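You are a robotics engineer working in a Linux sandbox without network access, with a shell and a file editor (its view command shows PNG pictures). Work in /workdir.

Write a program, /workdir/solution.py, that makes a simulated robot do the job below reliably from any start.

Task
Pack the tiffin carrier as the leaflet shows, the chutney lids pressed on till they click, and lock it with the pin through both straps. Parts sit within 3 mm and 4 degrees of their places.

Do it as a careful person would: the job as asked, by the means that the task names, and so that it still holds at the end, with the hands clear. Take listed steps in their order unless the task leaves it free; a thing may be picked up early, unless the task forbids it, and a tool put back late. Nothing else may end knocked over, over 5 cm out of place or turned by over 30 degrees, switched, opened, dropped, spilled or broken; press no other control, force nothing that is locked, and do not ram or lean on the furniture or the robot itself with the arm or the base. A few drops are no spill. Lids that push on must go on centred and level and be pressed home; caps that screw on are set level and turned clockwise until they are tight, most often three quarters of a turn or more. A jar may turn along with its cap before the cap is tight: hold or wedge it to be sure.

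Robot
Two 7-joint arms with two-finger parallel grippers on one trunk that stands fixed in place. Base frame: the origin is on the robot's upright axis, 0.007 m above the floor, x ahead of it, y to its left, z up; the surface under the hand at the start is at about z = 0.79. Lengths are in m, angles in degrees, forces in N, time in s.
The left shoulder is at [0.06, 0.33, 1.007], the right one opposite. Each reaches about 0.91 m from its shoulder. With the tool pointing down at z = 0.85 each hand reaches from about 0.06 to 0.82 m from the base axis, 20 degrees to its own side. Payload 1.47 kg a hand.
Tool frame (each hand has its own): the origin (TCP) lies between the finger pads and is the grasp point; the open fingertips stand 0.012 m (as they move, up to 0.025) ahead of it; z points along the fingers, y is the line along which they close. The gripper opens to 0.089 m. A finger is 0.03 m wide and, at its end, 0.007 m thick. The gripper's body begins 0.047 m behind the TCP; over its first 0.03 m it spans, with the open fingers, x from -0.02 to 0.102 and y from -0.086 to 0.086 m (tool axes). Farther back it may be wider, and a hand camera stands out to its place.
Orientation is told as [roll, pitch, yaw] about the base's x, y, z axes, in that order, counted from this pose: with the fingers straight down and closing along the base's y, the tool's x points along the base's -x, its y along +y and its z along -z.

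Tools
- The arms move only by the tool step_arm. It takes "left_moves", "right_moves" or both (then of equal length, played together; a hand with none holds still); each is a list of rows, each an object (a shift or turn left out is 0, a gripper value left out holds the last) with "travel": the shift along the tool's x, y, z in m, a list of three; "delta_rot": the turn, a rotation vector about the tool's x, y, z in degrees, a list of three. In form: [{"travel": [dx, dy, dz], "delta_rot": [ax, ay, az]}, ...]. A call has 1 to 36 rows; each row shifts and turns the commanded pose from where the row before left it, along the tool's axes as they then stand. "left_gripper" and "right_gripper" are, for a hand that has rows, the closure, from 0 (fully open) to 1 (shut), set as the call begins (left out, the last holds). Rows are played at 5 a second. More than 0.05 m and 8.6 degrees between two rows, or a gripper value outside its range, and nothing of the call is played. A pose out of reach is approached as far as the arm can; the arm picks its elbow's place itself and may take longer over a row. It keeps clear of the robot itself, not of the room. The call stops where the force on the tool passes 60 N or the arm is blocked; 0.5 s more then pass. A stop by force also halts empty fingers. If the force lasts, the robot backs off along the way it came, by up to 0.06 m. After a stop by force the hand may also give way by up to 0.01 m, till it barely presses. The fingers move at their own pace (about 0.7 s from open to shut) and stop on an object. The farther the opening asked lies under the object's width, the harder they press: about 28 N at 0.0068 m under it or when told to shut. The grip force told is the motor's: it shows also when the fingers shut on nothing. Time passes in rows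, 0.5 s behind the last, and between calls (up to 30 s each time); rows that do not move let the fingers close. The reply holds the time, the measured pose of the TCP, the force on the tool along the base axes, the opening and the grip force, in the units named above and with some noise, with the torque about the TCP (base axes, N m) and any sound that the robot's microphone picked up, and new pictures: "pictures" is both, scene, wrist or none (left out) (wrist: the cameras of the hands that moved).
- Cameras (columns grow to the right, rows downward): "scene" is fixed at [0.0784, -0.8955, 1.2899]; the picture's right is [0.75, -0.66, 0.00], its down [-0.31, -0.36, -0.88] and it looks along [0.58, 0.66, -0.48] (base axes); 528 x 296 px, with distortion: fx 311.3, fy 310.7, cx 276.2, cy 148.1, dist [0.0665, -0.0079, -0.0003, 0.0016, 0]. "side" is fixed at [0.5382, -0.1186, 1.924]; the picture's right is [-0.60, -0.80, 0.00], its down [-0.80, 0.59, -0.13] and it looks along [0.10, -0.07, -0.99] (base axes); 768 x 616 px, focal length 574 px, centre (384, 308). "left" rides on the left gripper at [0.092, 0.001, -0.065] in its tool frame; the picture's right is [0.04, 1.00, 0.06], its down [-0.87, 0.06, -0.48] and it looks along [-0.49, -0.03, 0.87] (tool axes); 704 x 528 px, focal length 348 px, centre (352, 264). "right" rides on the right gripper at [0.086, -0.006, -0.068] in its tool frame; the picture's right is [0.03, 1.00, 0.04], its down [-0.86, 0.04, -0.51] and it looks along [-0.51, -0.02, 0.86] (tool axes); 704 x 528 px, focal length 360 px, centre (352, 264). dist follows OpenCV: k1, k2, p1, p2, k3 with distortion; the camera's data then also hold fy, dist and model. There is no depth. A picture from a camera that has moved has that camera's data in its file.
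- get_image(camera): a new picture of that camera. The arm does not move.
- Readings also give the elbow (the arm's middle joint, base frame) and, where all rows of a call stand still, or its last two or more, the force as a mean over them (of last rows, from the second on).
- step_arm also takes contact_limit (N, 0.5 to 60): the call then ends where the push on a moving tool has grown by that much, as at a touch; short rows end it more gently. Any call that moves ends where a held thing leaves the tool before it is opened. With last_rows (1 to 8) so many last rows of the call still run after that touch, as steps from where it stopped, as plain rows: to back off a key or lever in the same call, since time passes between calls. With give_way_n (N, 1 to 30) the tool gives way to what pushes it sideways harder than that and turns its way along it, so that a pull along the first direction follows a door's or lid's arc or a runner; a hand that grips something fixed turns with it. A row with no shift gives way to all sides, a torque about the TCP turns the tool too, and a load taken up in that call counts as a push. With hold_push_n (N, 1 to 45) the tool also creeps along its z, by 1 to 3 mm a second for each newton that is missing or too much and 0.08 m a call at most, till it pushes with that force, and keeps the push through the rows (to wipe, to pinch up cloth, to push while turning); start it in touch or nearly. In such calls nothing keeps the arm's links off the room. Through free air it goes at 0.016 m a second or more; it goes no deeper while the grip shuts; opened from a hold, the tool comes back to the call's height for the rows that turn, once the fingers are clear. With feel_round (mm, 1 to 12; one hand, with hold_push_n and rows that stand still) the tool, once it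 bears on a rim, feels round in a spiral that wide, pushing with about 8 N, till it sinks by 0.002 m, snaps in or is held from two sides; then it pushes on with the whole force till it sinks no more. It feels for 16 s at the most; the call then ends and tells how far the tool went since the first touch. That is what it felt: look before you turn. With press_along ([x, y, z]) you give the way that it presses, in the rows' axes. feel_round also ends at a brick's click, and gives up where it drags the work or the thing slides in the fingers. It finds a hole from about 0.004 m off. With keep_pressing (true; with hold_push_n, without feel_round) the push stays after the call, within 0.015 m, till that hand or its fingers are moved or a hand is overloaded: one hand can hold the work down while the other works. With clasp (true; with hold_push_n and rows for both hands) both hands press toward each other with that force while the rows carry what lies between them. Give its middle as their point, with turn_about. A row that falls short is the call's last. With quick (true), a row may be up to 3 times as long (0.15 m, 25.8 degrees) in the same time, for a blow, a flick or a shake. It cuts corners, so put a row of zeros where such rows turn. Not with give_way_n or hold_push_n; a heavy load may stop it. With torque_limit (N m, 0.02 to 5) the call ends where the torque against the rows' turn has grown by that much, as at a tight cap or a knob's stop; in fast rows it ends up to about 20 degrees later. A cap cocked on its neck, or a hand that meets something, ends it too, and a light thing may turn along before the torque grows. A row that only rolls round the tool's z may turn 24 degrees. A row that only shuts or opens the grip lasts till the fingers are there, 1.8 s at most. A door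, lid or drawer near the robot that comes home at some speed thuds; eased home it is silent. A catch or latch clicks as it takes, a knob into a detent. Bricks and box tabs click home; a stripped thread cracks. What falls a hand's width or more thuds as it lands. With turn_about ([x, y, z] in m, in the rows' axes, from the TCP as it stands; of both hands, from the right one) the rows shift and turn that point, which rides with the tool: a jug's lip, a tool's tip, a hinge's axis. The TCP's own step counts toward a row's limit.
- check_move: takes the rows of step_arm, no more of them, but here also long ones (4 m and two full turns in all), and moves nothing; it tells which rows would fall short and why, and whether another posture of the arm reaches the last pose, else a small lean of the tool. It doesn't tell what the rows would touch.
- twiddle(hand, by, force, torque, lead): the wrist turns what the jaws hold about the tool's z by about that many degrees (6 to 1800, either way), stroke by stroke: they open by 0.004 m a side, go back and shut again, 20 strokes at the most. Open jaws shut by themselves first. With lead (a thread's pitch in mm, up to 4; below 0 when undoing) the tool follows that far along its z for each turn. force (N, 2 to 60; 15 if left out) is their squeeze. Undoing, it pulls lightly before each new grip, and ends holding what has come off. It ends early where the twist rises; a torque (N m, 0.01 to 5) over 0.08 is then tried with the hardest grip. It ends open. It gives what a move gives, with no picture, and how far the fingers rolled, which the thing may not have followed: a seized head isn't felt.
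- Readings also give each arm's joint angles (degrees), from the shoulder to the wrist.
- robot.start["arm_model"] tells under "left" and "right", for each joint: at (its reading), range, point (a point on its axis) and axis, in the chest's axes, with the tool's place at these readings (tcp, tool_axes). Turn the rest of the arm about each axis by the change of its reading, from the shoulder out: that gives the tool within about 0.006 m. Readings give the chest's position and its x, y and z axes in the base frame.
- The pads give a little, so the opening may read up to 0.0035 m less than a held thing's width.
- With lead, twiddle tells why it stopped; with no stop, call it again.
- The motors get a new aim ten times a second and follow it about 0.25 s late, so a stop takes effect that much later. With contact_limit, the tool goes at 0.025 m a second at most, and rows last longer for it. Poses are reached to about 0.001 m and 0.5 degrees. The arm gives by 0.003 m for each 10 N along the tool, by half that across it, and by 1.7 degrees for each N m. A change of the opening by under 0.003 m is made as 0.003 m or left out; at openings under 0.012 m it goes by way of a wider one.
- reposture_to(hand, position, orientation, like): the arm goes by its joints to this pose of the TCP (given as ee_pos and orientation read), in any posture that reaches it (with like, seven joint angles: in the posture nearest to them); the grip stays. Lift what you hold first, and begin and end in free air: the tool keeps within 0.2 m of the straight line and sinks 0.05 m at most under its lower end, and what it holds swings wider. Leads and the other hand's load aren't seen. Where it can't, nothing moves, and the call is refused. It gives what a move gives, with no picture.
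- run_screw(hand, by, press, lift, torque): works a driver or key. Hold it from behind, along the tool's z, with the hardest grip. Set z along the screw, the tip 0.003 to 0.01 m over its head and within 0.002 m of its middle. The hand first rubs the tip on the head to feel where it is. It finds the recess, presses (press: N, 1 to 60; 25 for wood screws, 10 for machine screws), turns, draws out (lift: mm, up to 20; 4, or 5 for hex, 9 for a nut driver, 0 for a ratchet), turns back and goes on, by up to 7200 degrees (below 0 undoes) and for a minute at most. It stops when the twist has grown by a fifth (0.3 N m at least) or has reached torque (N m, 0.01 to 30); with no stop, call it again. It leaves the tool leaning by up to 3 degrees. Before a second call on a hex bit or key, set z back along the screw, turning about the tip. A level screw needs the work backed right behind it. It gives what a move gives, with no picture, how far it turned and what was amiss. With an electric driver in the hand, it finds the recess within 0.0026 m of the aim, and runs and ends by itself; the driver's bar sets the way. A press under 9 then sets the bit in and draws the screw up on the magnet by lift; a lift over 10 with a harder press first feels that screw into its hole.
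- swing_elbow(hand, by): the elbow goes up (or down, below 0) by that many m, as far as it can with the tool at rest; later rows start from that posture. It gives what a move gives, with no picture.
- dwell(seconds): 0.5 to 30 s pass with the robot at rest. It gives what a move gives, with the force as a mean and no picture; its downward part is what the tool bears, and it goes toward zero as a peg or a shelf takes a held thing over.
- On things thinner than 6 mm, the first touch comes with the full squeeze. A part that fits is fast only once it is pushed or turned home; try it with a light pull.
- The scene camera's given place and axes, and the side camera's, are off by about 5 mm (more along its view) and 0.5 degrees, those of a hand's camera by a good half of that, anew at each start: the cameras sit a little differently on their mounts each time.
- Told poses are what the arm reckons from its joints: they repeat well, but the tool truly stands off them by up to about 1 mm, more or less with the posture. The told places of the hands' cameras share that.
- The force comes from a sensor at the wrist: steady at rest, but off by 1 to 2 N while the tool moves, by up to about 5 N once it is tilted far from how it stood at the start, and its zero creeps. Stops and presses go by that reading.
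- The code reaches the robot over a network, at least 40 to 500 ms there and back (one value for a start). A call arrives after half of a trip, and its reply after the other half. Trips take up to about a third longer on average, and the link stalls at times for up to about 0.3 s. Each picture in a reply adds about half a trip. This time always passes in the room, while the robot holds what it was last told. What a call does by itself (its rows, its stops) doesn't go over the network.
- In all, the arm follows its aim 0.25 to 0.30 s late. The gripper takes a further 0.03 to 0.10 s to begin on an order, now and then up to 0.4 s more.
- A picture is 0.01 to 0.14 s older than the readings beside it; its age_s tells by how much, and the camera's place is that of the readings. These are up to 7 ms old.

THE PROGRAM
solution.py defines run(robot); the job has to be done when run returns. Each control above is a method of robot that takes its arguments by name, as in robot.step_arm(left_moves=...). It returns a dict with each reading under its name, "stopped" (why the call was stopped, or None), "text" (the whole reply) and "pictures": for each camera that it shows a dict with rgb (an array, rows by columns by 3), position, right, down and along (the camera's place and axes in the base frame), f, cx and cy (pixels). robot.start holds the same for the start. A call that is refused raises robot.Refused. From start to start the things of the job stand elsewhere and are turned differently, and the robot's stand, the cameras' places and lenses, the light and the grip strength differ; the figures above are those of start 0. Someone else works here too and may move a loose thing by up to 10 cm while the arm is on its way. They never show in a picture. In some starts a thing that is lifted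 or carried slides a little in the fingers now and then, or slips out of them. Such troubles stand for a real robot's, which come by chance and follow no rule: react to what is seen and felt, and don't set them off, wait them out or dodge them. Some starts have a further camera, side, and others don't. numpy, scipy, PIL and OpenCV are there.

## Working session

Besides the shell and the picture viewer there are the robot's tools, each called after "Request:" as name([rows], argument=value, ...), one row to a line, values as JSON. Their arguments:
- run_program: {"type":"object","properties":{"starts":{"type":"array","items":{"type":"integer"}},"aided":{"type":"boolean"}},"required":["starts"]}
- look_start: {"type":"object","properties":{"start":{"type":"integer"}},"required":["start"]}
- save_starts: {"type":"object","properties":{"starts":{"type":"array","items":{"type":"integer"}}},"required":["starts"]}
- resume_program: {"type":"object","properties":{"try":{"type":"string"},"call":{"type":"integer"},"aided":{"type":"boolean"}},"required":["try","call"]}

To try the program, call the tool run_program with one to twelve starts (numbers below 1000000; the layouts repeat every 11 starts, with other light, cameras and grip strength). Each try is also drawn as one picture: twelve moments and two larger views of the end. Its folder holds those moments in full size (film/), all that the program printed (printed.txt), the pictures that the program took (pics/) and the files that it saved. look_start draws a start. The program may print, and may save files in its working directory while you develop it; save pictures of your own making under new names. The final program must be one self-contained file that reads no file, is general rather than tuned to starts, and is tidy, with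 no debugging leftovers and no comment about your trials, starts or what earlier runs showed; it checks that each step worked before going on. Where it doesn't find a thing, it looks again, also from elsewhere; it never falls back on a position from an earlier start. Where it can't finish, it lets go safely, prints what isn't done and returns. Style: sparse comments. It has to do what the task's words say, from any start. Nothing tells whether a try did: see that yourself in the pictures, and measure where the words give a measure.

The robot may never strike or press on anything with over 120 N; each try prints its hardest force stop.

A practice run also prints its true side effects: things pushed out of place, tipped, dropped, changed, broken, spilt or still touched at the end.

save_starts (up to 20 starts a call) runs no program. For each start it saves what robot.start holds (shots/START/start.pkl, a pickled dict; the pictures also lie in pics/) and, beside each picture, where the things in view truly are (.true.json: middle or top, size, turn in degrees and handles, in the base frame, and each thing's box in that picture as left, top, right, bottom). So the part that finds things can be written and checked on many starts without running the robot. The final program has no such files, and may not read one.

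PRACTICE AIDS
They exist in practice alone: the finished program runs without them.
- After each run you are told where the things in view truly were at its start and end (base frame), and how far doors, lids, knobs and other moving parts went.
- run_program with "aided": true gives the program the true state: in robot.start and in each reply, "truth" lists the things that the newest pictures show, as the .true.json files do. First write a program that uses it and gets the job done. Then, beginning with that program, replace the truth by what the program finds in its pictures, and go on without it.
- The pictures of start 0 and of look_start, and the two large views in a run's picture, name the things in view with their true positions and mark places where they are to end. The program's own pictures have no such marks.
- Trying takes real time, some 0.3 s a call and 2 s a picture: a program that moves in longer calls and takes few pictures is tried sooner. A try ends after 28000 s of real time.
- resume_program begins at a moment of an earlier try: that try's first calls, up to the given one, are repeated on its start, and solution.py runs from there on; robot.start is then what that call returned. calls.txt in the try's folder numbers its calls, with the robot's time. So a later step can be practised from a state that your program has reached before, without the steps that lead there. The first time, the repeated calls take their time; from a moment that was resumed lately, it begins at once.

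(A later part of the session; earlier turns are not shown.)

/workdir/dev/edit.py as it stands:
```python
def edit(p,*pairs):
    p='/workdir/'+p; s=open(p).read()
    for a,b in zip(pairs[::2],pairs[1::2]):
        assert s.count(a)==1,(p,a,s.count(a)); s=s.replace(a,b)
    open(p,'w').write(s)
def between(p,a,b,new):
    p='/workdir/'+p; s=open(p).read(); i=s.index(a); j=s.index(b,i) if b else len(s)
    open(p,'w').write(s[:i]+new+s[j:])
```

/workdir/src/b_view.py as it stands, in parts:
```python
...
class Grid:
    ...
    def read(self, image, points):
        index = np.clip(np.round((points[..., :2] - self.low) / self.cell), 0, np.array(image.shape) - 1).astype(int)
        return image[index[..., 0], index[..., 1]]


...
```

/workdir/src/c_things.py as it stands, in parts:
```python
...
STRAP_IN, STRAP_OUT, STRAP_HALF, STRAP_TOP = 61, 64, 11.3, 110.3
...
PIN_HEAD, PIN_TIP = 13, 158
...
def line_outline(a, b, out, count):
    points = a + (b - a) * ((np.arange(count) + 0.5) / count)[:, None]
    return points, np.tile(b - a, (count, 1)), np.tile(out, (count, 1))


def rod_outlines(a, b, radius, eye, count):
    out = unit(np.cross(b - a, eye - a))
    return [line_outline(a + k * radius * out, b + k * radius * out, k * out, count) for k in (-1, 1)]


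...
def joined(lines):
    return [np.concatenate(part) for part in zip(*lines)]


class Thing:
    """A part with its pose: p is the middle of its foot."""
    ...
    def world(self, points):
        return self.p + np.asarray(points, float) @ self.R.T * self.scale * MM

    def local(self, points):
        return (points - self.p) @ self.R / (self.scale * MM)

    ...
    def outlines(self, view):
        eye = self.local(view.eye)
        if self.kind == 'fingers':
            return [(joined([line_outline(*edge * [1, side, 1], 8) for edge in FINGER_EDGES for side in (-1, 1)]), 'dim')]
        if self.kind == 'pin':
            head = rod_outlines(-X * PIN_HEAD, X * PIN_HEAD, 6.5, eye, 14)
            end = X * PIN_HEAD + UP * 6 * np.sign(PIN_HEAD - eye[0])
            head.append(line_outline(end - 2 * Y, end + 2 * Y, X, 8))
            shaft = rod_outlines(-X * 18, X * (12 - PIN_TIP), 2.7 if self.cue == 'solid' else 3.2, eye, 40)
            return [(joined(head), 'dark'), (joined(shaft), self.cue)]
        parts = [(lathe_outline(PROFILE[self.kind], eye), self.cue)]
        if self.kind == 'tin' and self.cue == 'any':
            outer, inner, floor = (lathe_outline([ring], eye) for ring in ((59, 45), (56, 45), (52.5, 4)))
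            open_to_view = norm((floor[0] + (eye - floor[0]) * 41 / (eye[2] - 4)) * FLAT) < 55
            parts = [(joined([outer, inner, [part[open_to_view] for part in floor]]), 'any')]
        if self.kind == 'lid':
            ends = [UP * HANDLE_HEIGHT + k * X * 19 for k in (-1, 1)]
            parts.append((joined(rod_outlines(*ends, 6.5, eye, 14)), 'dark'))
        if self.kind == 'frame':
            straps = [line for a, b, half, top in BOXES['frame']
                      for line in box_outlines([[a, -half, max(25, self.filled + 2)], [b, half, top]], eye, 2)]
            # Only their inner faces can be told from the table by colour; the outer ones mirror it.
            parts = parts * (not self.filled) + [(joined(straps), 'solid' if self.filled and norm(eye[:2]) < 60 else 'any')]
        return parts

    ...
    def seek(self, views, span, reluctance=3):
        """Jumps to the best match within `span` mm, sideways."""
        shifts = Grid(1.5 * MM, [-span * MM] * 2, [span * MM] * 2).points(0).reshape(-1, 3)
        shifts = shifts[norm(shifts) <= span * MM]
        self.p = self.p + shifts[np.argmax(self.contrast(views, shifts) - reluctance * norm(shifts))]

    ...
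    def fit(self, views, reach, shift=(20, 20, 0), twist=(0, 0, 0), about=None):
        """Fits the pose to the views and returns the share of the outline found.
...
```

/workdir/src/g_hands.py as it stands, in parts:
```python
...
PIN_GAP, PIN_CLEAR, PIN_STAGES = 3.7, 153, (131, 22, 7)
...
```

```bash
cd /workdir && cat src/f_plan.py src/a_geom.py; cat dev/dbg2.py dev/f.py
```

```text
Grasp = collections.namedtuple('Grasp', 'p R width cost')
# Per kind, in mm: how much wider than the thing the fingers stand when they come, and when they leave.
SPARE = {'tin': (18, 12), 'frame': (20, 14), 'lid': (24, 16), 'pin': (13, 13), 'pot': (12, 5), 'cap': (12, 5), 'idli': (7, 4)}


def grasps_of(thing):
    """Ways to hold a thing, as tool poses in its axes."""
    mm, kind = thing.scale * MM, thing.kind
    width = {'tin': 3 * mm + 2 * MM, 'frame': 3 * mm, 'lid': 13 * mm, 'pin': 12.5 * mm,
             'pot': 43 * mm, 'cap': 49.5 * mm, 'idli': 43.7 * mm}[kind]
    if kind == 'tin':
        ways = [(0, 0, 0, Y * k * (57.5 * mm - 0.8 * MM) + UP * (44.5 * mm - 11 * MM), 11) for k in (-1, 1)]
    elif kind == 'frame':
        ways = [(facing, 0, 0, X * k * 62.5 * mm + UP * (STRAP_TOP * mm - 16 * MM), 16) for k in (-1, 1) for facing in (-90, 90)]
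    elif kind == 'lid':
        ways = [(0, side, 0, UP * HANDLE_HEIGHT * mm, 12) for side in (0, -12, 12, -24, 24, -36, 36)]
    elif kind == 'pin':
        ways = [(facing, side, 0, X * max(2 * MM, 17 * MM - PIN_HEAD * mm), None)
                for facing in (180, 0) for side in range(-18, 19, 3)]
    else:
        shifts = (0, -3, 3, -6, 6, -9, 9) if kind == 'idli' else (0, -6, 6)
        ways = [(0, 0, shift, UP * {'pot': 20, 'cap': 7, 'idli': 10.5}[kind] * mm, None) for shift in shifts]
    grasps, leans = [], (0, 7, 14, 21, 29, 37, 45, -7, -14, -21, -29, -37) + (3.5, 10.5, 17.5) * (kind == 'idli')
    for (facing, side, shift, centre, depth), lean in itertools.product(ways, leans):
        R = hand_axes(facing, lean, side)
        centre = centre + R[:, 0] * shift * MM
        if depth is None:
            lowest = {'pot': 8 * MM, 'cap': 2 * MM, 'idli': 2.5 * MM, 'pin': 0.8 * MM - 6 * mm}[kind]
            corner = 15 * MM * abs(R[2, 0]) + (width / 2 + 7 * MM) * abs(R[2, 1])
            depth = (centre[2] - corner - lowest) / -R[2, 2] / MM
        if depth > 1:
            cost = (abs(lean) + 1.5 * abs(side)) / 45 + abs(shift) / 25 + (max(0, 5 - depth) / 4 + (facing == 0)) * (kind == 'pin')
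            grasps.append(Grasp(centre + R[:, 2] * (depth * MM - tip_length(width)), R, width, cost))
    return sorted(grasps, key=lambda g: g.cost)


def alike(kind, p, R):
    """The poses that are as good as this one, the part being symmetric."""
    step = {'lid': 180, 'frame': 360, 'pin': 360, 'idli': 5}.get(kind, 10)
    return [(p, R @ turn(UP * yaw)) for yaw in range(0, 360, step)]


class Planner:
    def __init__(self, scene):
        self.scene = scene

    def gap(self, p, R, width, ignore=(), spacing=7 * MM):
        points, least = hand_points(round(width / MM), spacing)
        points = points @ R.T + p
        above = points[least > MM, 2].min() - self.scene.z - 5 * MM
        return min(above, np.min(self.scene.clearance(points, ignore) - least))

    def best_pose(self, arm, thing, grasp, poses, spare, rise, floor=-math.inf):
        """Of these poses of the thing, the one that suits the arm and the grasp best, and its merit up to 2."""
        options = []
        for pose in poses:
            p, R = pose[0] + pose[1] @ grasp.p, pose[1] @ grasp.R
            slack = min(arm.slack(p, R), arm.slack(p + UP * rise, R))
            if slack > 8 * MM and abs(arm.twist(p, R)) < 158:
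                options.append((min(slack / 0.05, 1) - max(0, abs(arm.twist(p, R)) - 60) / 400, p, R, pose))
        best = floor, None
        for ease, p, R, pose in sorted(options, key=lambda o: -o[0]):
            if ease + 1 <= best[0]:
                break
            gap = self.gap(p, R, grasp.width + spare * MM, [thing])
            merit = ease + 1 - 3 * math.exp(-gap / (3 * MM))
            if gap > -1.5 * MM and merit > best[0]:
                best = merit, pose
        return best

    def choose(self, arms, thing, goals, rise):
        """The arm, grasp and the thing's poses for taking it to one of the goals, or None."""
        best, plan = -math.inf, None
        come, leave = SPARE[thing.kind]
        starts, tall = alike(thing.kind, thing.p, thing.R), min(thing.hull[:, 2].max(), 0.035) + 0.01
        for grasp, arm in itertools.product(grasps_of(thing), arms):
            need = best + grasp.cost + 0.02
            there, start = self.best_pose(arm, thing, grasp, starts, leave if thing.packed else come, tall, need - 2)
            if start:
                here, goal = self.best_pose(arm, thing, grasp, goals, leave, rise, need - there)
                if goal:
                    best, plan = there + here - grasp.cost, (arm, grasp, start, goal)
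        return plan

    def route(self, arm, p, R, width):
        """Poses from where the arm is to a goal, as low as keeps the hand and its load clear."""
        body = hand_points(round(max(width, arm.width) / MM), 14 * MM)[0]
        if arm.load:
            body = np.r_[body, (arm.load.outline_points() - arm.p) @ arm.R]
        start, goal = (arm.p, arm.R), (p, R)

        def margin(stops):
            poses = [start] + [q for a, b in zip(stops, stops[1:]) for q in arm.line(a, b, 0.015, 6)]
            clouds = np.array([body @ R1.T + arm.within_reach(p1, R1) for p1, R1 in poses])
            gaps = self.scene.clearance(clouds, [arm.load]).min(1)
            way = np.r_[0, np.cumsum(norm(np.diff(clouds, axis=0) * FLAT).mean(1))]
            return np.min(gaps - np.minimum(0.022, np.minimum(gaps[0] + way / 2, gaps[-1] + (way[-1] - way) / 2)))

        best = -math.inf, None
        low = max(arm.p[2], p[2])
        if norm((p - arm.p) * FLAT) > 0.05:
            low = max(low, self.scene.z + 0.06 * self.scene.scale - min((body @ Q[2]).min() for Q in (arm.R, R)))
        for back, z in itertools.product((0, 0.1, 0.2), np.arange(low, max(low, self.scene.z + 0.42) + 0.01, 0.025)):
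            over = [(arm.within_reach(q * FLAT + UP * z, Q), Q) for q, Q in (start, goal)]
            aside = [(q - heading(arm.azimuth(q, Q)) * min(back, norm((q - arm.shoulder) * FLAT) - 0.36), Q) for q, Q in over]
            stops = [start, over[0]] + aside * (back > 0) + [over[1], goal]
            found = margin(stops)
            if found > best[0] + MM:
                best = found, stops
            if best[0] > -2 * MM:
                break
        if best[0] < -0.024:
            raise Snag('the way is not clear')
        pace = (0.03, 7) if arm.load else (0.045, 8.3)
        poses = []
        for a, b in zip(best[1], best[1][1:]):
            if norm(a[0] - b[0]) > 0.1 * MM or not np.allclose(a[1], b[1]):
                leg = [(arm.within_reach(*q), q[1]) for q in arm.line(a, b, *pace)]
                poses += leg + leg[-1:]
        return poses + [goal]

    def viewpoint(self, arm, points, axes, direction, distance, beside=None):
        """A tool pose, with one of these axes, from which the camera sees the points along about that direction."""
        last = copy.copy(arm.view)
        last.width = arm.width
        last.refresh()
        carried = (arm.load.outline_points() - arm.p) @ arm.R if arm.load else np.zeros((1, 3))
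        last.paint(last.clear, carried @ last.R.T + last.p, 0, 5)
        clear = cv2.blur(last.clear, (41, 41), borderType=cv2.BORDER_CONSTANT) ** 2
        pixels = np.array(list(itertools.product(np.linspace(0.18, 0.82, 7), np.linspace(0.15, 0.75, 6)))) * clear.shape[::-1]
        rays = np.tile(unit(last.ray(pixels)) @ last.R, (3, 1))
        far = np.repeat([1, 1.25, 1.6], len(pixels))
        options = []
        for R in axes:
            ps = points.mean(0) - ((last.eye - last.p) @ last.R + rays * far[:, None] * distance) @ R.T
            seen = sample(clear, last.project((points - ps[:, None]) @ R @ last.R.T + last.p)).mean(1)
            merit = (5 * seen - 1.5 * norm(rays @ R.T - direction) - 0.8 * far - 1.5 * norm(ps - arm.p)
                     - norm(turn_of(R @ arm.R.T)) / 200)
            options += [(m, p, R) for m, p, slack in zip(merit, ps, arm.slack(ps, R)) if slack > 0.012]
        border = np.max((hand_points(30, 14 * MM)[0] @ beside.R[1] + beside.p[1]) * arm.side) + 0.04 if beside else -math.inf
        for _, p, R in sorted(options, key=lambda o: -o[0]):
            cloud = np.r_[hand_points(round(arm.width / MM), 14 * MM)[0], carried] @ R.T + p
            if (abs(arm.twist(p, R)) < 162 and cloud[:, 2].min() > self.scene.z + 0.02
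                    and np.min(cloud[:, 1] * arm.side) > border and self.scene.clearance(cloud, [arm.load]).min() > 0.018):
                return p, R
        raise Snag('there is no place to look from')

    def free_poses(self, arms, thing, avoid):
        """Handy poses in which to put a thing down on the table, away from the point `avoid`."""
        scene = self.scene
        cells = scene.grid.points(scene.z + 2 * MM)
        room = np.min([scene.inland, scene.room[0], norm((cells - avoid) * FLAT) - STRAP_OUT * scene.scale * MM - 0.01]
                      + [other.footprint_distance(cells) for other in scene.things if other is not thing], 0)
        reaches = [np.maximum(norm((cells - a.shoulder) * FLAT), 0.6) for a in arms]
        far = np.min([r + max(0, norm((thing.p - a.shoulder) * FLAT) - 0.74) for r, a in zip(reaches, arms)], 0)
        far += 0.15 * norm(cells - thing.p) + (reaches[-1] if thing.kind == 'pin' else 0)
        poses = []
        for yaw in range(0, 360, 30):
            R = turn(UP * yaw) @ thing.R
            spare = np.min([scene.grid.read(room, cells + point) for point in np.unique(thing.hull * FLAT, axis=0) @ R.T], 0)
            cost = np.where(spare > 0.014, far - np.minimum(spare, 0.035), np.inf)
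            for _ in range(3):
                if np.isfinite(cost.min()):
                    spot = cells[np.unravel_index(cost.argmin(), cost.shape)]
                    poses.append((spot * FLAT + UP * thing.p[2], R))
                    cost[norm(cells - spot) < 0.1] = np.inf
        return poses

    def work_site(self, arms, frame):
        """Where the frame should stand for both hands to reach it, its turn there, and what is in the way."""
        scene, radius = self.scene, STRAP_OUT * self.scene.scale * MM
        cells = scene.grid.points(scene.z)
        fixed = np.min([scene.room[0]] + [dish.footprint_distance(cells) for dish in scene.all('dish')], 0)
        loose = [t for t in scene.things if t.kind not in ('frame', 'dish') and not t.packed]
        blocks = np.array([t.footprint_distance(cells) < radius + 0.016 for t in loose])
        far = np.max([norm((cells - a.shoulder) * FLAT) for a in arms], 0)
        cost = (np.maximum(far - 0.57, 0) / 0.07) ** 2 + blocks.sum(0) + np.maximum(0.16 - scene.room[9], 0) / 0.04
        cost += np.maximum(radius + 0.035 - scene.inland, 0) / 0.03
        cost[(scene.inland < radius + 0.012) | (fixed < radius + 0.015)] = np.inf
        at = np.unravel_index(cost.argmin(), cost.shape)

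        def pin_room(yaw):
            lane = cells[at] + (np.linspace(0, 240, 20)[:, None] * heading(yaw) + UP * HOLE_HEIGHT) * scene.scale * MM
            return min(scene.clearance(lane, scene.things).min(), 0.08) - abs(yaw + 90) / 3000

        return cells[at], max(range(-130, -49, 10), key=pin_room), [t for t, b in zip(loose, blocks) if b[at]]
"""Packs and locks a tiffin carrier with two arms, guided by the hand cameras and by touch."""
import collections
import contextlib
import copy
import functools
import itertools
import math

import cv2
import numpy as np
from scipy import ndimage
from scipy.spatial.transform import Rotation

MM = 0.001
X, Y, UP = np.eye(3)
FLAT = np.array([1.0, 1.0, 0.0])
DOWN = np.diag([-1.0, 1.0, -1.0])
OPEN = 0.0889
# The gripper's body, the camera and the wrist as boxes in the tool frame.
HAND_BOXES = list(np.array([((-25, -50, -77), (25, 50, -47)), ((62, -32, -110), (118, 32, -48)), ((-38, -52, -150), (38, 52, -77)),
                            ((-55, -20, -125), (75, 20, -82)), ((-45, -45, -290), (45, 45, -150))]) * MM)


def norm(v):
    return np.linalg.norm(v, axis=-1)


def unit(v):
    return v / np.maximum(norm(v), 1e-12)[..., None]


def turn(vector):
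    return Rotation.from_rotvec(np.array(vector, float), degrees=True).as_matrix()


def turn_of(R):
    return Rotation.from_matrix(R).as_rotvec(degrees=True)


def heading(angle):
    a = np.radians(angle)
    return np.stack([np.cos(a), np.sin(a), 0 * a], -1)


def bearing(v):
    return math.degrees(math.atan2(v[1], v[0]))


def wrap(angle, period=360):
    return (angle + period / 2) % period - period / 2


def swing(a, b):
    """The shortest rotation vector that takes direction a to direction b."""
    axis = np.cross(a, b)
    return unit(axis) * math.degrees(math.atan2(norm(axis), a @ b))


def hand_axes(facing, lean=0.0, side=0.0):
    """Tool axes with the camera toward `facing`; a lean swings the fingertips that way."""
    return turn(UP * (facing + 180)) @ DOWN @ turn(X * side) @ turn(Y * lean)


def tip_length(width):
    """How far the fingertips stand ahead of the TCP."""
    return math.sqrt(0.055 ** 2 - (width / 2 - 0.009) ** 2) - 0.030


def finger_boxes(width):
    """The fingers as (low corner, high corner) boxes in the tool frame."""
    steps = [(15, 7, 0, 38), (8, 13, 7, 44), (13, 13, 38, 70), (9, 44, 69, 95)]
    steps += [(9, up - 27, up, up + 5) for up in range(44, 69, 5)]
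    boxes = []
    for half, thick, near, far in steps:
        for side in (-1, 1):
            ys = sorted((side * width / 2, side * (width / 2 + thick * MM)))
            tip = tip_length(width)
            boxes.append(np.array([[-half * MM, ys[0], tip - far * MM], [half * MM, ys[1], tip - near * MM]]))
    return boxes


def corners(box):
    return np.array(list(itertools.product(*np.transpose(box))))


@functools.lru_cache(maxsize=None)
def hand_points(width_mm, spacing):
    """Points on the hand in the tool frame, and the least gap that each must keep."""
    points, gaps = [], []
    for k, box in enumerate(finger_boxes(width_mm * MM) + HAND_BOXES):
        step = spacing * (1 if k < 19 else 2)
        grid = np.meshgrid(*(np.linspace(a, b, 2 + int((b - a) / step)) for a, b in box.T))
        cloud = np.stack(grid, -1).reshape(-1, 3)
        points.append(cloud[((cloud == box[0])[:, :2].any(1)) | (cloud == box[1]).any(1)])
        gaps.append(np.full(len(points[-1]), 0.5 * MM if k < 4 else 2.5 * MM))
    return np.concatenate(points), np.concatenate(gaps)


_N = dict(tin='tiffin tin', lid='tiffin lid', frame='tiffin frame', cap='chutney pot lid', idli='idli', pin='locking pin', red='tomato chutney pot', green='mint chutney pot', dish='steel idli dish')
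_H = dict(tin=22.25, lid=23, frame=55.25, cap=5.35, idli=9.85, pot=12, dish=9.6)
def _vs(t, v):
    if not getattr(v, 'truth', None) or t.kind == 'ring': return ''
    c = t.world([-72.5, 0, 0] if t.kind == 'pin' else [0, 0, _H[t.kind]])
    T = [u for u in v.truth if u['name'] == _N.get(t.kind) or (t.kind == 'pot' and u['name'].endswith('pot'))]
    if not T: return 'no truth'
    u = min(T, key=lambda u: norm(np.array(u['centre']) - c))
    return 'TRUTH d %s tilt %.1f/%s' % (((c - u['centre']) * 1e3).round(1), norm(swing(UP, t.R[:, 2])), u['tilt'])
_fit = Thing.fit; _mute = []
def _dfit(self, views, *a, **k):
    p, R = self.p, self.R; r = _fit(self, views, *a, **k)
    if _mute: _mute.append(round(r, 2)); return r
    if len(views) < 3 and not _mute: LOG('    fit', self.kind, self.cue, '%.2f' % r, 'moved', ((self.p - p) * 1e3).round(1), turn_of(self.R @ R.T).round(1), _vs(self, views[-1]), views[-1].name)
    _pk.dump(([v.name for v in views], dict(vars(self)), p, R, a, k), _fits); _fits.flush()
    return r
Thing.fit = _dfit; _fits = open('fits.pkl', 'wb')
def _show(x):
    if isinstance(x, Thing): return x.kind
    if isinstance(x, Arm): return x.name
    if isinstance(x, Grasp): return 'tilt%.0f' % norm(facing_and_tilt(x.R)[1])
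    if isinstance(x, (tuple, list)): return '(' + ' '.join(map(_show, x[:3])) + ')'
    if isinstance(x, np.ndarray): return str(x.round(4)) if x.ndim == 1 else ''
    if isinstance(x, float): return '%.4f' % x
    return str(x) if isinstance(x, (str, int, np.bool_, Exception)) else ''
def _trace(cls, name):
    f = getattr(cls, name)
    def g(self, *a, **k):
        LOG('>', name, '[%d]' % _n[1], *map(_show, a))
        try: r = f(self, *a, **k)
        except Snag as e:
            LOG('< SNAG', name, e); raise
        if _show(r): LOG('<', name, _show(r))
        return r
    setattr(cls, name, g)
for _c in (Hands, Packer):
    for _k, _f in list(vars(_c).items()):
        if callable(_f) and not isinstance(_f, staticmethod) and _k not in ('__init__', 'other', 'travel', 'withdraw', 'packed', 'loose', 'top', 'carrier_points', 'place_at', 'refit', 'view_of', 'check_load', 'locate_carrier', 'steps', 'spare', 'resight', 'missing', 'pin_place', 'pin_out', 'look_down', 'unpack', 'leave', 'sweep', 'set_down', 'shift_carrier', 'nearest_arm', 'take_for', 'move'): _trace(_c, _k)
def _static(cls, name):
    f = getattr(cls, name)
    def g(*a, **k):
        r = f(*a, **k); LOG('<', name, _show(r)); return r
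    setattr(cls, name, staticmethod(g))
_static(Hands, 'lower')
_ld = Packer.look_down
def _dld(self, *a):
    _mute.append(0)
    try: v = _ld(self, *a)
    finally: sh = _mute[1:]; _mute.clear()
    T = [u for u in v.truth or [] if u['name'] == 'tiffin frame']
    LOG('    down', v.name, sh[:-13], 'play', ((self.top().p - self.frame.p) * 1e3)[:2].round(1), 'top', _vs(self.top(), v)[6:], 'frame %.2f' % self.frame.contrast([v])[0], _vs(self.frame, v)[6:-11], 'yaw %.1f' % self.frame.yaw, T[0]['yaw'] if T else '', 'eye', self.frame.local(v.eye).round())
    return v
Packer.look_down = _dld
_cl = Hands.check_load
def _dcl(arm):
    t = arm.load; p, R = t.p, t.R; _mute.append(0)
    try: v = _cl(arm)
    finally: sh = _mute[1:]; _mute.clear()
    LOG('    load', t.kind, sh, 'moved(tool)', ((t.p - p) @ arm.R * 1e3).round(1), (turn_of(t.R @ R.T) @ arm.R).round(1), _vs(t, v), v.name)
    _pk.dump(([v.name], dict(vars(t)), p, R, (0,) * 4, {}), _fits); _fits.flush()
    return v
Hands.check_load = staticmethod(_dcl)
def SAVE(job, done):
    _pk.dump((dict(vars(job.scene), things=[vars(t) for t in job.scene.things], grid=None), [vars(a.lens) for a in job.arms], (done, {k: job.scene.things.index(t) if t in job.scene.things else vars(t) for k, t in job.slots.items()})), open('state%d.pkl' % _n[1], 'wb')); LOG('STATE', _n[1], done)
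_steps = Packer.steps
RESUME = None
def _dsteps(self):
    skip = 0
    if RESUME:
        d, lenses, (skip, slots) = _pk.load(open(RESUME, 'rb')); th = d.pop('things'); d.pop('grid'); vars(self.scene).update(d)
        for t in th:
            T = Thing(t['kind'], t['p'], t['scale']); vars(T).update(t); self.scene.things.append(T)
        for k, t in slots.items():
            self.slots[k] = self.scene.things[t] if isinstance(t, int) else Thing(t['kind'], t['p'], t['scale'], cue=t['cue'])
        for a, l in zip(self.arms, lenses): vars(a.lens).update(l); a.aim = a.p, a.R; a.look()
        self.calibrated = True; self.frame = (self.packed('frame') or [None])[0]
        for name in ('free_hands', 'look_round'):
            setattr(self, name, lambda *a, name=name: delattr(self, name))
    def wrapped(k, name, f):
        def g():
            if k >= STOP_AT: return
            SAVE(self, k); LOG('=====', name); f()
        return g
    return [(name, wrapped(k, name, f)) for k, (name, f) in enumerate(_steps(self))][skip:]
Packer.steps = _dsteps; STOP_AT = 99; MOST_SNAGS = 4
_run = run
def run(robot):
    import traceback
    try: _run(robot)
    except Exception: LOG(traceback.format_exc()); print(traceback.format_exc()[-300:])
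# usage: f.py run view[:kind] ...   overlays of the logged fits (magenta result, yellow prior)
exec(open('/workdir/dev/common.py').read())
def fits_of(run):
    F=[]
    with open(f'/workdir/runs/{run}/fits.pkl','rb') as f:
        try:
            while 1:
                names,d,p,R,a,k=pickle.load(f); t=Thing(d['kind'],d['p'],d['scale']); vars(t).update(d); F.append((names,t,p,R,a,k))
        except EOFError: pass
    return F
if __name__=='__main__':
  ims=[]; run=None
  for arg in sys.argv[1:]:
    if 'start' in arg: run=arg; F=fits_of(run); continue
    n,*kind=arg.split(':'); v=vload(run,int(n)); fs=[f for f in F if len(f[0])<3 and 'v%03d'%int(n) in f[0] and (not kind or f[1].kind in kind)]
    if kind: im=zoomed(v,[f[1] for f in fs],size=528); im=np.hstack([im,im[:,:176]*0])
    else:
        im=bgr(v)
        for _,t,p,R,_,_ in fs:
            o=copy.copy(t); o.p,o.R=p,R; draw(im,v,o); draw(im,v,t,(255,0,255))
    cv2.putText(im,n,(5,25),0,.9,(0,255,255),2); ims.append(im)
  n=len(ims)
  if all(':' in a or 'start' in a for a in sys.argv[1:]): montage([i[:,:528] for i in ims],min(n,4) if n!=6 else 3,.66 if n>2 else 1)
  else: montage(ims,*((1,1) if n==1 else (2,1) if n==2 else (2,.85) if n<=4 else (3,.66) if n<=6 else (4,.5)))
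```

```bash
cd /workdir && cat src/e_scene.py; cat dev/dbg.py; python /tmp/t.py
```

```text
def carrier_rings(views):
    """The rims of the tins, lid and frame, known by having one size and lying on two levels."""
    rings = [Thing('ring', centre, radius / (59 * MM)) for centre, radius, _ in
             rings_in(views, np.arange(42, 104, 2.0) * MM, 0.78)]
    rings = max(([b for b in rings if abs(b.scale / a.scale - 1) < 0.05 and abs(b.p[2] - a.p[2]) < 0.075]
                 for a in rings), key=len, default=[])
    if len(rings) < 2:
        raise Snag('the tins are not to be seen')
    calibrate(views, rings)
    return rings


class Scene:
    """The table, the parts on it and whatever else stands in the way."""

    def __init__(self):
        self.z, self.scale, self.things = None, None, []
        self.grid = Grid(0.01)
        self.inland, self.room = np.zeros(self.grid.xy.shape[:2]), None

    def gauge(self, rings):
        """Takes the table's height and the parts' size from the rims."""
        def explained(rim):
            drops = [(rim.p[2] - r.p[2]) / (rim.scale * MM) for r in rings]
            high = [(r, PROFILE['tin'][0][1]) for r, d in zip(rings, drops) if abs(d) < 6]
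            low = [(r, 6.1) for r, d in zip(rings, drops) if abs(d - 38.2) < 7]
            return [m for m in high + low if abs(m[0].scale / rim.scale - 1) < 0.025] if low else []

        rims = max(map(explained, rings), key=len)
        if not rims:
            raise Snag('the tins are not to be seen')
        self.scale = np.mean([r.scale for r, _ in rims]) * 59 / 59.38
        self.z = np.mean([r.p[2] - h * self.scale * MM for r, h in rims])

    def all(self, kind):
        return [t for t in self.things if t.kind == kind]

    def spot(self, views, kind, cue='solid', height=0.0):
        """Things of a round kind that stand `height` above the table, best first."""
        radius, top = max(PROFILE[kind])
        mm = self.scale * MM
        found = []
        for centre, _, _ in disc_peaks(views, cue, [radius * mm], self.z + (height + top) * mm, Grid(2 * MM), 0.3)[:8]:
            thing = Thing(kind, centre - UP * top * mm, self.scale, cue=cue)
            if kind in ('lid', 'frame') and thing.spin(views, np.arange(-180, 0, 2.0)) < 0.45:
                continue
            share = thing.fit(views, 4, twist=(0, 0, 10 * (kind in BOXES)))
            if share > 0.5:
                found.append((share + thing.contrast(views)[0], thing))
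        return [thing for _, thing in sorted(found, key=lambda f: -f[0])]

    def spot_pin(self, views):
        grid, z = Grid(2 * MM), self.z + 6 * self.scale * MM
        dark, seen = 0.0, 0.0
        for view in views:
            uv = view.project(grid.points(z))
            dark, seen = dark + sample(view.lens.dark(view.rgb) * view.clear, uv), seen + sample(view.clear, uv)
        dark /= np.maximum(seen, 1)
        blob = cv2.GaussianBlur(dark, (0, 0), 3 * self.scale) - cv2.GaussianBlur(dark, (0, 0), 9 * self.scale)
        blob *= self.grid.read(self.inland, grid.xy) > 0.01
        found = []
        for i, j in sorted(np.argwhere((blob > 0.15) & (blob == cv2.dilate(blob, np.ones((15, 15))))),
                           key=lambda at: -blob[tuple(at)])[:4]:
            pin = Thing('pin', np.r_[grid.xy[i, j], z], self.scale)
            near = sorted(views, key=lambda v: norm(v.eye - pin.p) - sample(v.clear, v.project(pin.p[None]))[0])[:3]
            pin.spin(near, np.arange(0, 360, 1.5))
            pin.seek(near, 5)
            pin.R = pin.R @ turn(-Y)
            pin.fit(near, 4, twist=(0, 0, 10))
            found.append((min(pin.contrast(near, which=slice(k, k + 1))[0] for k in (0, 1)), pin))
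        return [pin for match, pin in sorted(found, key=lambda f: -f[0]) if match > 0.25]

    def map_table(self, views):
        """How far each cell lies inside the table's edge."""
        bare, seen = 0.0, 0.0
        for view in views:
            uv = view.project(self.grid.points(self.z))
            lit = view.rgb[..., 2] > 0.4 * view.lens.light
            bare += sample((1 - view.lens.solid(view.rgb)) * lit * view.clear, uv)
            seen += sample(view.clear, uv)
        labels, _ = ndimage.label(ndimage.binary_opening(bare > 0.7 * np.maximum(seen, 1), iterations=2))
        cells = np.argwhere(labels == 1 + np.argmax(np.bincount(labels.ravel(), minlength=2)[1:]))
        top = (self.inland > 0).astype(np.uint8)
        cv2.fillConvexPoly(top, cv2.convexHull(cells[:, ::-1].astype(np.int32)), 1)
        self.inland = (ndimage.distance_transform_edt(top) - ndimage.distance_transform_edt(1 - top)) * self.grid.cell

    def map_obstacles(self, views):
        """The distance, from any point, to things on the table that are not parts of the job."""
        cells = np.array([self.grid.points(self.z + h) for h in np.arange(0, 0.275, self.grid.cell)])
        odd, plain, places = [], [], [view.project(cells) for view in views]
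        for view in views:
            pixels = np.moveaxis(np.mgrid[:view.rgb.shape[0], :view.rgb.shape[1]][::-1], 0, -1)
            judged = view.clear * (self.grid.read(self.inland, view.lift(view.eye + view.ray(pixels), self.z)) > 0.021)
            mask = ((view.lens.solid(view.rgb) > 0.6) | (warmth(view.rgb) < 1.6 * view.lens.table - 0.3)) * judged
            for thing in self.things:
                view.paint(mask, thing.outline_points(), 0, 7)
            odd.append(cv2.dilate(cv2.medianBlur(mask, 3), np.ones((9, 9))))
            plain.append(judged * (1 - odd[-1]))
        strange, bare = (sum(map(sample, masks, places)) for masks in (odd, plain))
        possible = strange + 0.5 > 3.5 * bare
        standing = np.minimum.accumulate(possible) & (strange[0] > 0.9)
        # Polished walls mirror the table, so of some things only the top is seen.
        for mask, uv in zip(odd, places):
            for u, v in np.unique(uv[standing] // 4, axis=0).astype(int) * 4:
                cv2.circle(mask, (u, v), 14, 0, -1)
        taken = standing | (possible & (sum(map(sample, odd, places)) > 1.9))
        for k in range(1, len(taken)):
            taken[k] |= taken[k - 1] & (bare[k] < 0.5)
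        taken = np.pad(np.maximum.accumulate(taken[::-1])[::-1], ((0, 12), (0, 0), (0, 0)))
        taken[0, -1, -1] = True
        self.room = (ndimage.distance_transform_edt(~taken) - 1.0) * self.grid.cell

    def clearance(self, points, ignore=()):
        """From points to the nearest thing, the table left out."""
        index = np.concatenate([points[..., 2:] - self.z, points[..., :2] - self.grid.low], -1) / self.grid.cell
        gap = ndimage.map_coordinates(self.room, np.moveaxis(index, -1, 0), order=1, mode='nearest')
        for thing in self.things:
            if thing not in ignore:
                near = norm(points - thing.p) < norm(thing.hull).max() + 0.05
                gap[near] = np.minimum(gap[near], thing.distance(points[near]))
        return gap

    def take_stock(self, views, wanted, known):
        """Finds the loose parts anew, so many of each name; `known` things are kept as they are."""
        self.things = list(known)
        self.map_table(views)
        for name, count in wanted.items():
            found = self.spot_pin(views) if name == 'pin' else self.spot(views, *name.split()[::-1])
            rims = [(t.p, max(PROFILE[t.kind])[0] * t.scale * MM) for t in self.things if t.kind != 'pin']
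            found = [t for t in found if all(norm((t.p - p) * FLAT) > r for p, r in rims)]
            if name == 'idli':
                found = self.spot(views, name, 'on leaf', LEAF) + found
            self.things += [t for t in found if self.grid.read(self.inland, t.p) > -0.04][:count]
        self.map_obstacles(views)


import pickle as _pk, time as _time
_log = open('log.txt', 'w'); _n = [0, 0]
np.set_printoptions(precision=4, suppress=True, linewidth=200)
def LOG(*a): print(*a, file=_log, flush=True)
_look, _play, _note = Arm.look, Arm.play, Arm.note
def _dlook(self):
    v = _look(self); d = dict(self.readings['pictures'][self.name])
    v.truth = self.readings.get('truth'); v.name = 'v%03d' % _n[0]; _n[0] += 1
    d.update(truth=v.truth, hand=self.name, p=self.p, R=self.R, w=self.width, err=self.lens.error.copy(), lens=dict(vars(self.lens)))
    d['rgb'] = cv2.imencode('.png', d['rgb'])[1]
    _pk.dump(d, open(v.name + '.pkl', 'wb')); LOG('  [%d] look' % _n[1], v.name, self.name)
    return v
def _dnote(self, reply):
    _n[1] += 1; _note(self, reply)
    odd = {k: v for k, v in reply.items() if not k.startswith(('left_', 'right_', 'chest', 'stopped')) and 'joints allow' not in k and k not in ('text', 't', 'truth', 'pictures', 'heard')}
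    if odd: LOG('  ODD', odd, reply[self.name + '_joint angles'])
def _dplay(self, poses, width=None, rest=0, *a, **o):
    h0 = self.heard; r = 'RAISED'
    try:
        r = _play(self, poses, width, rest, *a, **o); return r
    finally:
        e = 'err %s %.1f' % (((self.p - poses[-1][0]) * 1e3).round(1), norm(turn_of(self.R @ poses[-1][1].T))) if poses else ''
        if 'pictures' not in o or r: LOG('  [%d] t%.0f %s n%d' % (_n[1], self.readings['t'], self.name[0], len(poses)), self.p, e, 'F', self.force.round(1), 'M', self.moment, 'w %.1f/%.1f' % (self.width * 1e3, self.squeeze), 'q7 ' + ','.join('%.0f' % q for q in self.readings[self.name + '_joint angles']), o.get('contact_limit', ''), 'TOUCH' if 'changed by as much' in (r or '') else (r or '')[:90], self.heard[len(h0):])
        if poses and not r and norm(self.p - poses[-1][0]) > .012 and not o.get('pressing'): LOG('  SHORT', self.readings['text'][:300].replace('\n', ' | '), self.readings[self.name + '_joint angles'])
Arm.look, Arm.play, Arm.note = _dlook, _dplay, _dnote
_unw = Arm.unwind
def _dunw(self, p, R):
    q = self.readings[self.name + '_joint angles']; _unw(self, p, R); LOG('  [%d] UNWIND' % _n[1], self.name, round(q[0]))
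Arm.unwind = _dunw
015_start0 v155 1.296 [ 9.3  0.6 96.1] [170.5  13.1  13.1] [ 14.   0. 331.]
015_start2 v105 1.016 [ 8.9 -1.  96.5] [170.3  12.8  12.8] [  4. -16. 332.]
016_start5 v117 1.009 [ 7.9  0.9 95.8] [170.4  12.9  12.9] [  3.   8. 332.]
016_start6 v111 0.997 [ 9.  -0.3 95.3] [170.5  13.   13. ] [-10.  -9. 283.]
016_start7 v098 1.063 [ 8.5  1.  95.6] [170.3  13.2  13.2] [ -5.  -3. 331.]
016_start8 v102 1.228 [ 6.5 -1.  95.9] [171.  13.  13.] [ 16. -23. 330.]
016_start9 v202 1.093 [ 6.4  0.8 95.5] [171.1  12.8  12.8] [-14.  -3. 283.]
016_start10 v108 1.133 [ 8.8  0.9 95.8] [170.4  13.2  13.2] [  1.   3. 331.]
```

View /workdir/v/a.png

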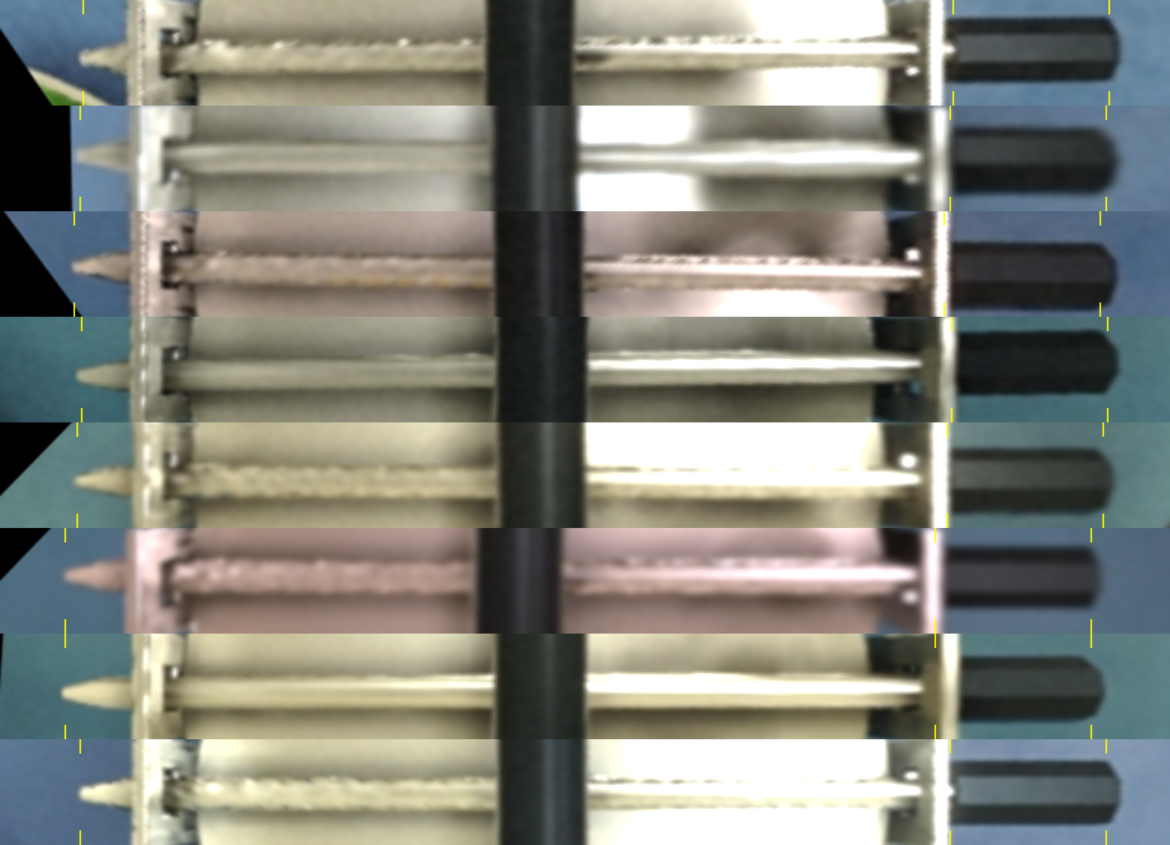

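```bash
cd /workdir && cat > /tmp/e.py <<'EOF'
exec(open('/workdir/dev/edit.py').read())
edit('/workdir/src/c_things.py',
"""            shaft = rod_outlines(-X * 18, X * (12 - PIN_TIP), 2.7 if self.cue == 'solid' else 3.2, eye, 40)
            return [(joined(head), 'dark'), (joined(shaft), self.cue)]""",
"""            tip = [line_outline(-X * PIN_TIP + k * Y, X * (8 - PIN_TIP) + 2.3 * k * Y, k * Y, 6) for k in (-1, 1)]
            tip.append(line_outline(-X * PIN_TIP - Y / 2, -X * PIN_TIP + Y / 2, -X, 8))
            shaft = rod_outlines(-X * 18, X * (12 - PIN_TIP), 2.7, eye, 40)
            # Over the lid, steel lies on steel.
            return [(joined(head), 'dark'), (joined(tip if self.packed else shaft + tip), 'solid')]""")
EOF
python /tmp/e.py
cat > /tmp/t2.py <<'EOF'
exec(open('/tmp/t.py').read())
for run,v,fr,rel in CASES:
    out=[]
    for dx in (0,-3,3):
        pin=Thing('pin',fr.world([STRAP_OUT+PIN_GAP+PIN_HEAD+dx,0,95.8]),fr.scale,fr.yaw); pin.packed=True
        pin.seek([v],10)
        sh=pin.fit([v],3,(8,8,0),(0,0,4))
        out.append('%.2f %s'%(sh,(fr.local(pin.world([-72.5,0,0]))-rel)[:2].round(1)))
    print(run,rel[:2].round(1),*out)
EOF
python /tmp/t2.py | tail -8
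```

```text
015_start0 [9.3 0.6] 0.31 [-0.3 -0.7] 0.31 [-0.3 -0.7] 0.31 [-0.3 -0.7]
015_start2 [ 8.9 -1. ] 0.31 [-0.6  2.1] 0.31 [-0.6  2. ] 0.31 [-0.6  2.1]
016_start5 [7.9 0.9] 0.31 [0.3 1.3] 0.31 [0.3 1.3] 0.31 [0.3 1.3]
016_start6 [ 9.  -0.3] 0.30 [-1.7 -0.1] 0.30 [-1.7 -0.1] 0.30 [-1.7 -0.1]
016_start7 [8.5 1. ] 0.31 [-1.  -1.1] 0.31 [-1.  -1.1] 0.31 [-1.  -1.1]
016_start8 [ 6.5 -1. ] 0.29 [-0.6 -0. ] 0.29 [-0.6 -0. ] 0.29 [-0.6 -0. ]
016_start9 [6.4 0.8] 0.27 [-1.5  0.4] 0.27 [-1.5  0.4] 0.27 [-1.5  0.4]
016_start10 [8.8 0.9] 0.31 [-0.1 -0.7] 0.31 [-0.1 -0.7] 0.31 [-0.1 -0.7]Traceback (most recent call last):
  File "/tmp/e.py", line 2, in <module>
    edit('/workdir/src/c_things.py',
    ~~~~^^^^^^^^^^^^^^^^^^^^^^^^^^^^
    """            shaft = rod_outlines(-X * 18, X * (12 - PIN_TIP), 2.7 if self.cue == 'solid' else 3.2, eye, 40)
    ^^^^^^^^^^^^^^^^^^^^^^^^^^^^^^^^^^^^^^^^^^^^^^^^^^^^^^^^^^^^^^^^^^^^^^^^^^^^^^^^^^^^^^^^^^^^^^^^^^^^^^^^^^^^^^
    ...<4 lines>...
                # Over the lid, steel lies on steel.
                ^^^^^^^^^^^^^^^^^^^^^^^^^^^^^^^^^^^^
                return [(joined(head), 'dark'), (joined(tip if self.packed else shaft + tip), 'solid')]""")
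                ^^^^^^^^^^^^^^^^^^^^^^^^^^^^^^^^^^^^^^^^^^^^^^^^^^^^^^^^^^^^^^^^^^^^^^^^^^^^^^^^^^^^^^^^^^^
  File "<string>", line 2, in edit
FileNotFoundError: [Errno 2] No such file or directory: '/workdir//workdir/src/c_things.py'
```

```bash
cd /workdir && cat dev/edit.py; sed -i "s#edit('/workdir/#edit('#" /tmp/e.py && python /tmp/e.py && python /tmp/t2.py | tail -8
```

```text
def edit(p,*pairs):
    p='/workdir/'+p; s=open(p).read()
    for a,b in zip(pairs[::2],pairs[1::2]):
        assert s.count(a)==1,(p,a,s.count(a)); s=s.replace(a,b)
    open(p,'w').write(s)
def between(p,a,b,new):
    p='/workdir/'+p; s=open(p).read(); i=s.index(a); j=s.index(b,i) if b else len(s)
    open(p,'w').write(s[:i]+new+s[j:])
015_start0 [9.3 0.6] 0.96 [-0.5 -0.6] 0.95 [-0.5 -0.6] 0.95 [-0.5 -0.6]
015_start2 [ 8.9 -1. ] 0.90 [-0.6  1.1] 0.90 [-0.6  1.1] 0.90 [-0.6  1.1]
016_start5 [7.9 0.9] 0.98 [-0.4  0.6] 0.98 [-0.3  0.6] 0.98 [-0.3  0.6]
016_start6 [ 9.  -0.3] 0.96 [-1. -0.] 0.96 [-1. -0.] 0.96 [-1. -0.]
016_start7 [8.5 1. ] 1.00 [-0.7  0.1] 1.00 [-0.7  0.1] 1.00 [-0.7  0.1]
016_start8 [ 6.5 -1. ] 0.95 [-0.4 -0. ] 0.93 [-0.4 -0. ] 0.93 [-0.4 -0. ]
016_start9 [6.4 0.8] 0.91 [-0.8  0. ] 0.91 [-0.8  0. ] 0.91 [-0.8  0. ]
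016_start10 [8.8 0.9] 0.98 [-0.1 -0.7] 0.98 [-0.1 -0.7] 0.98 [-0.1 -0.7]
```

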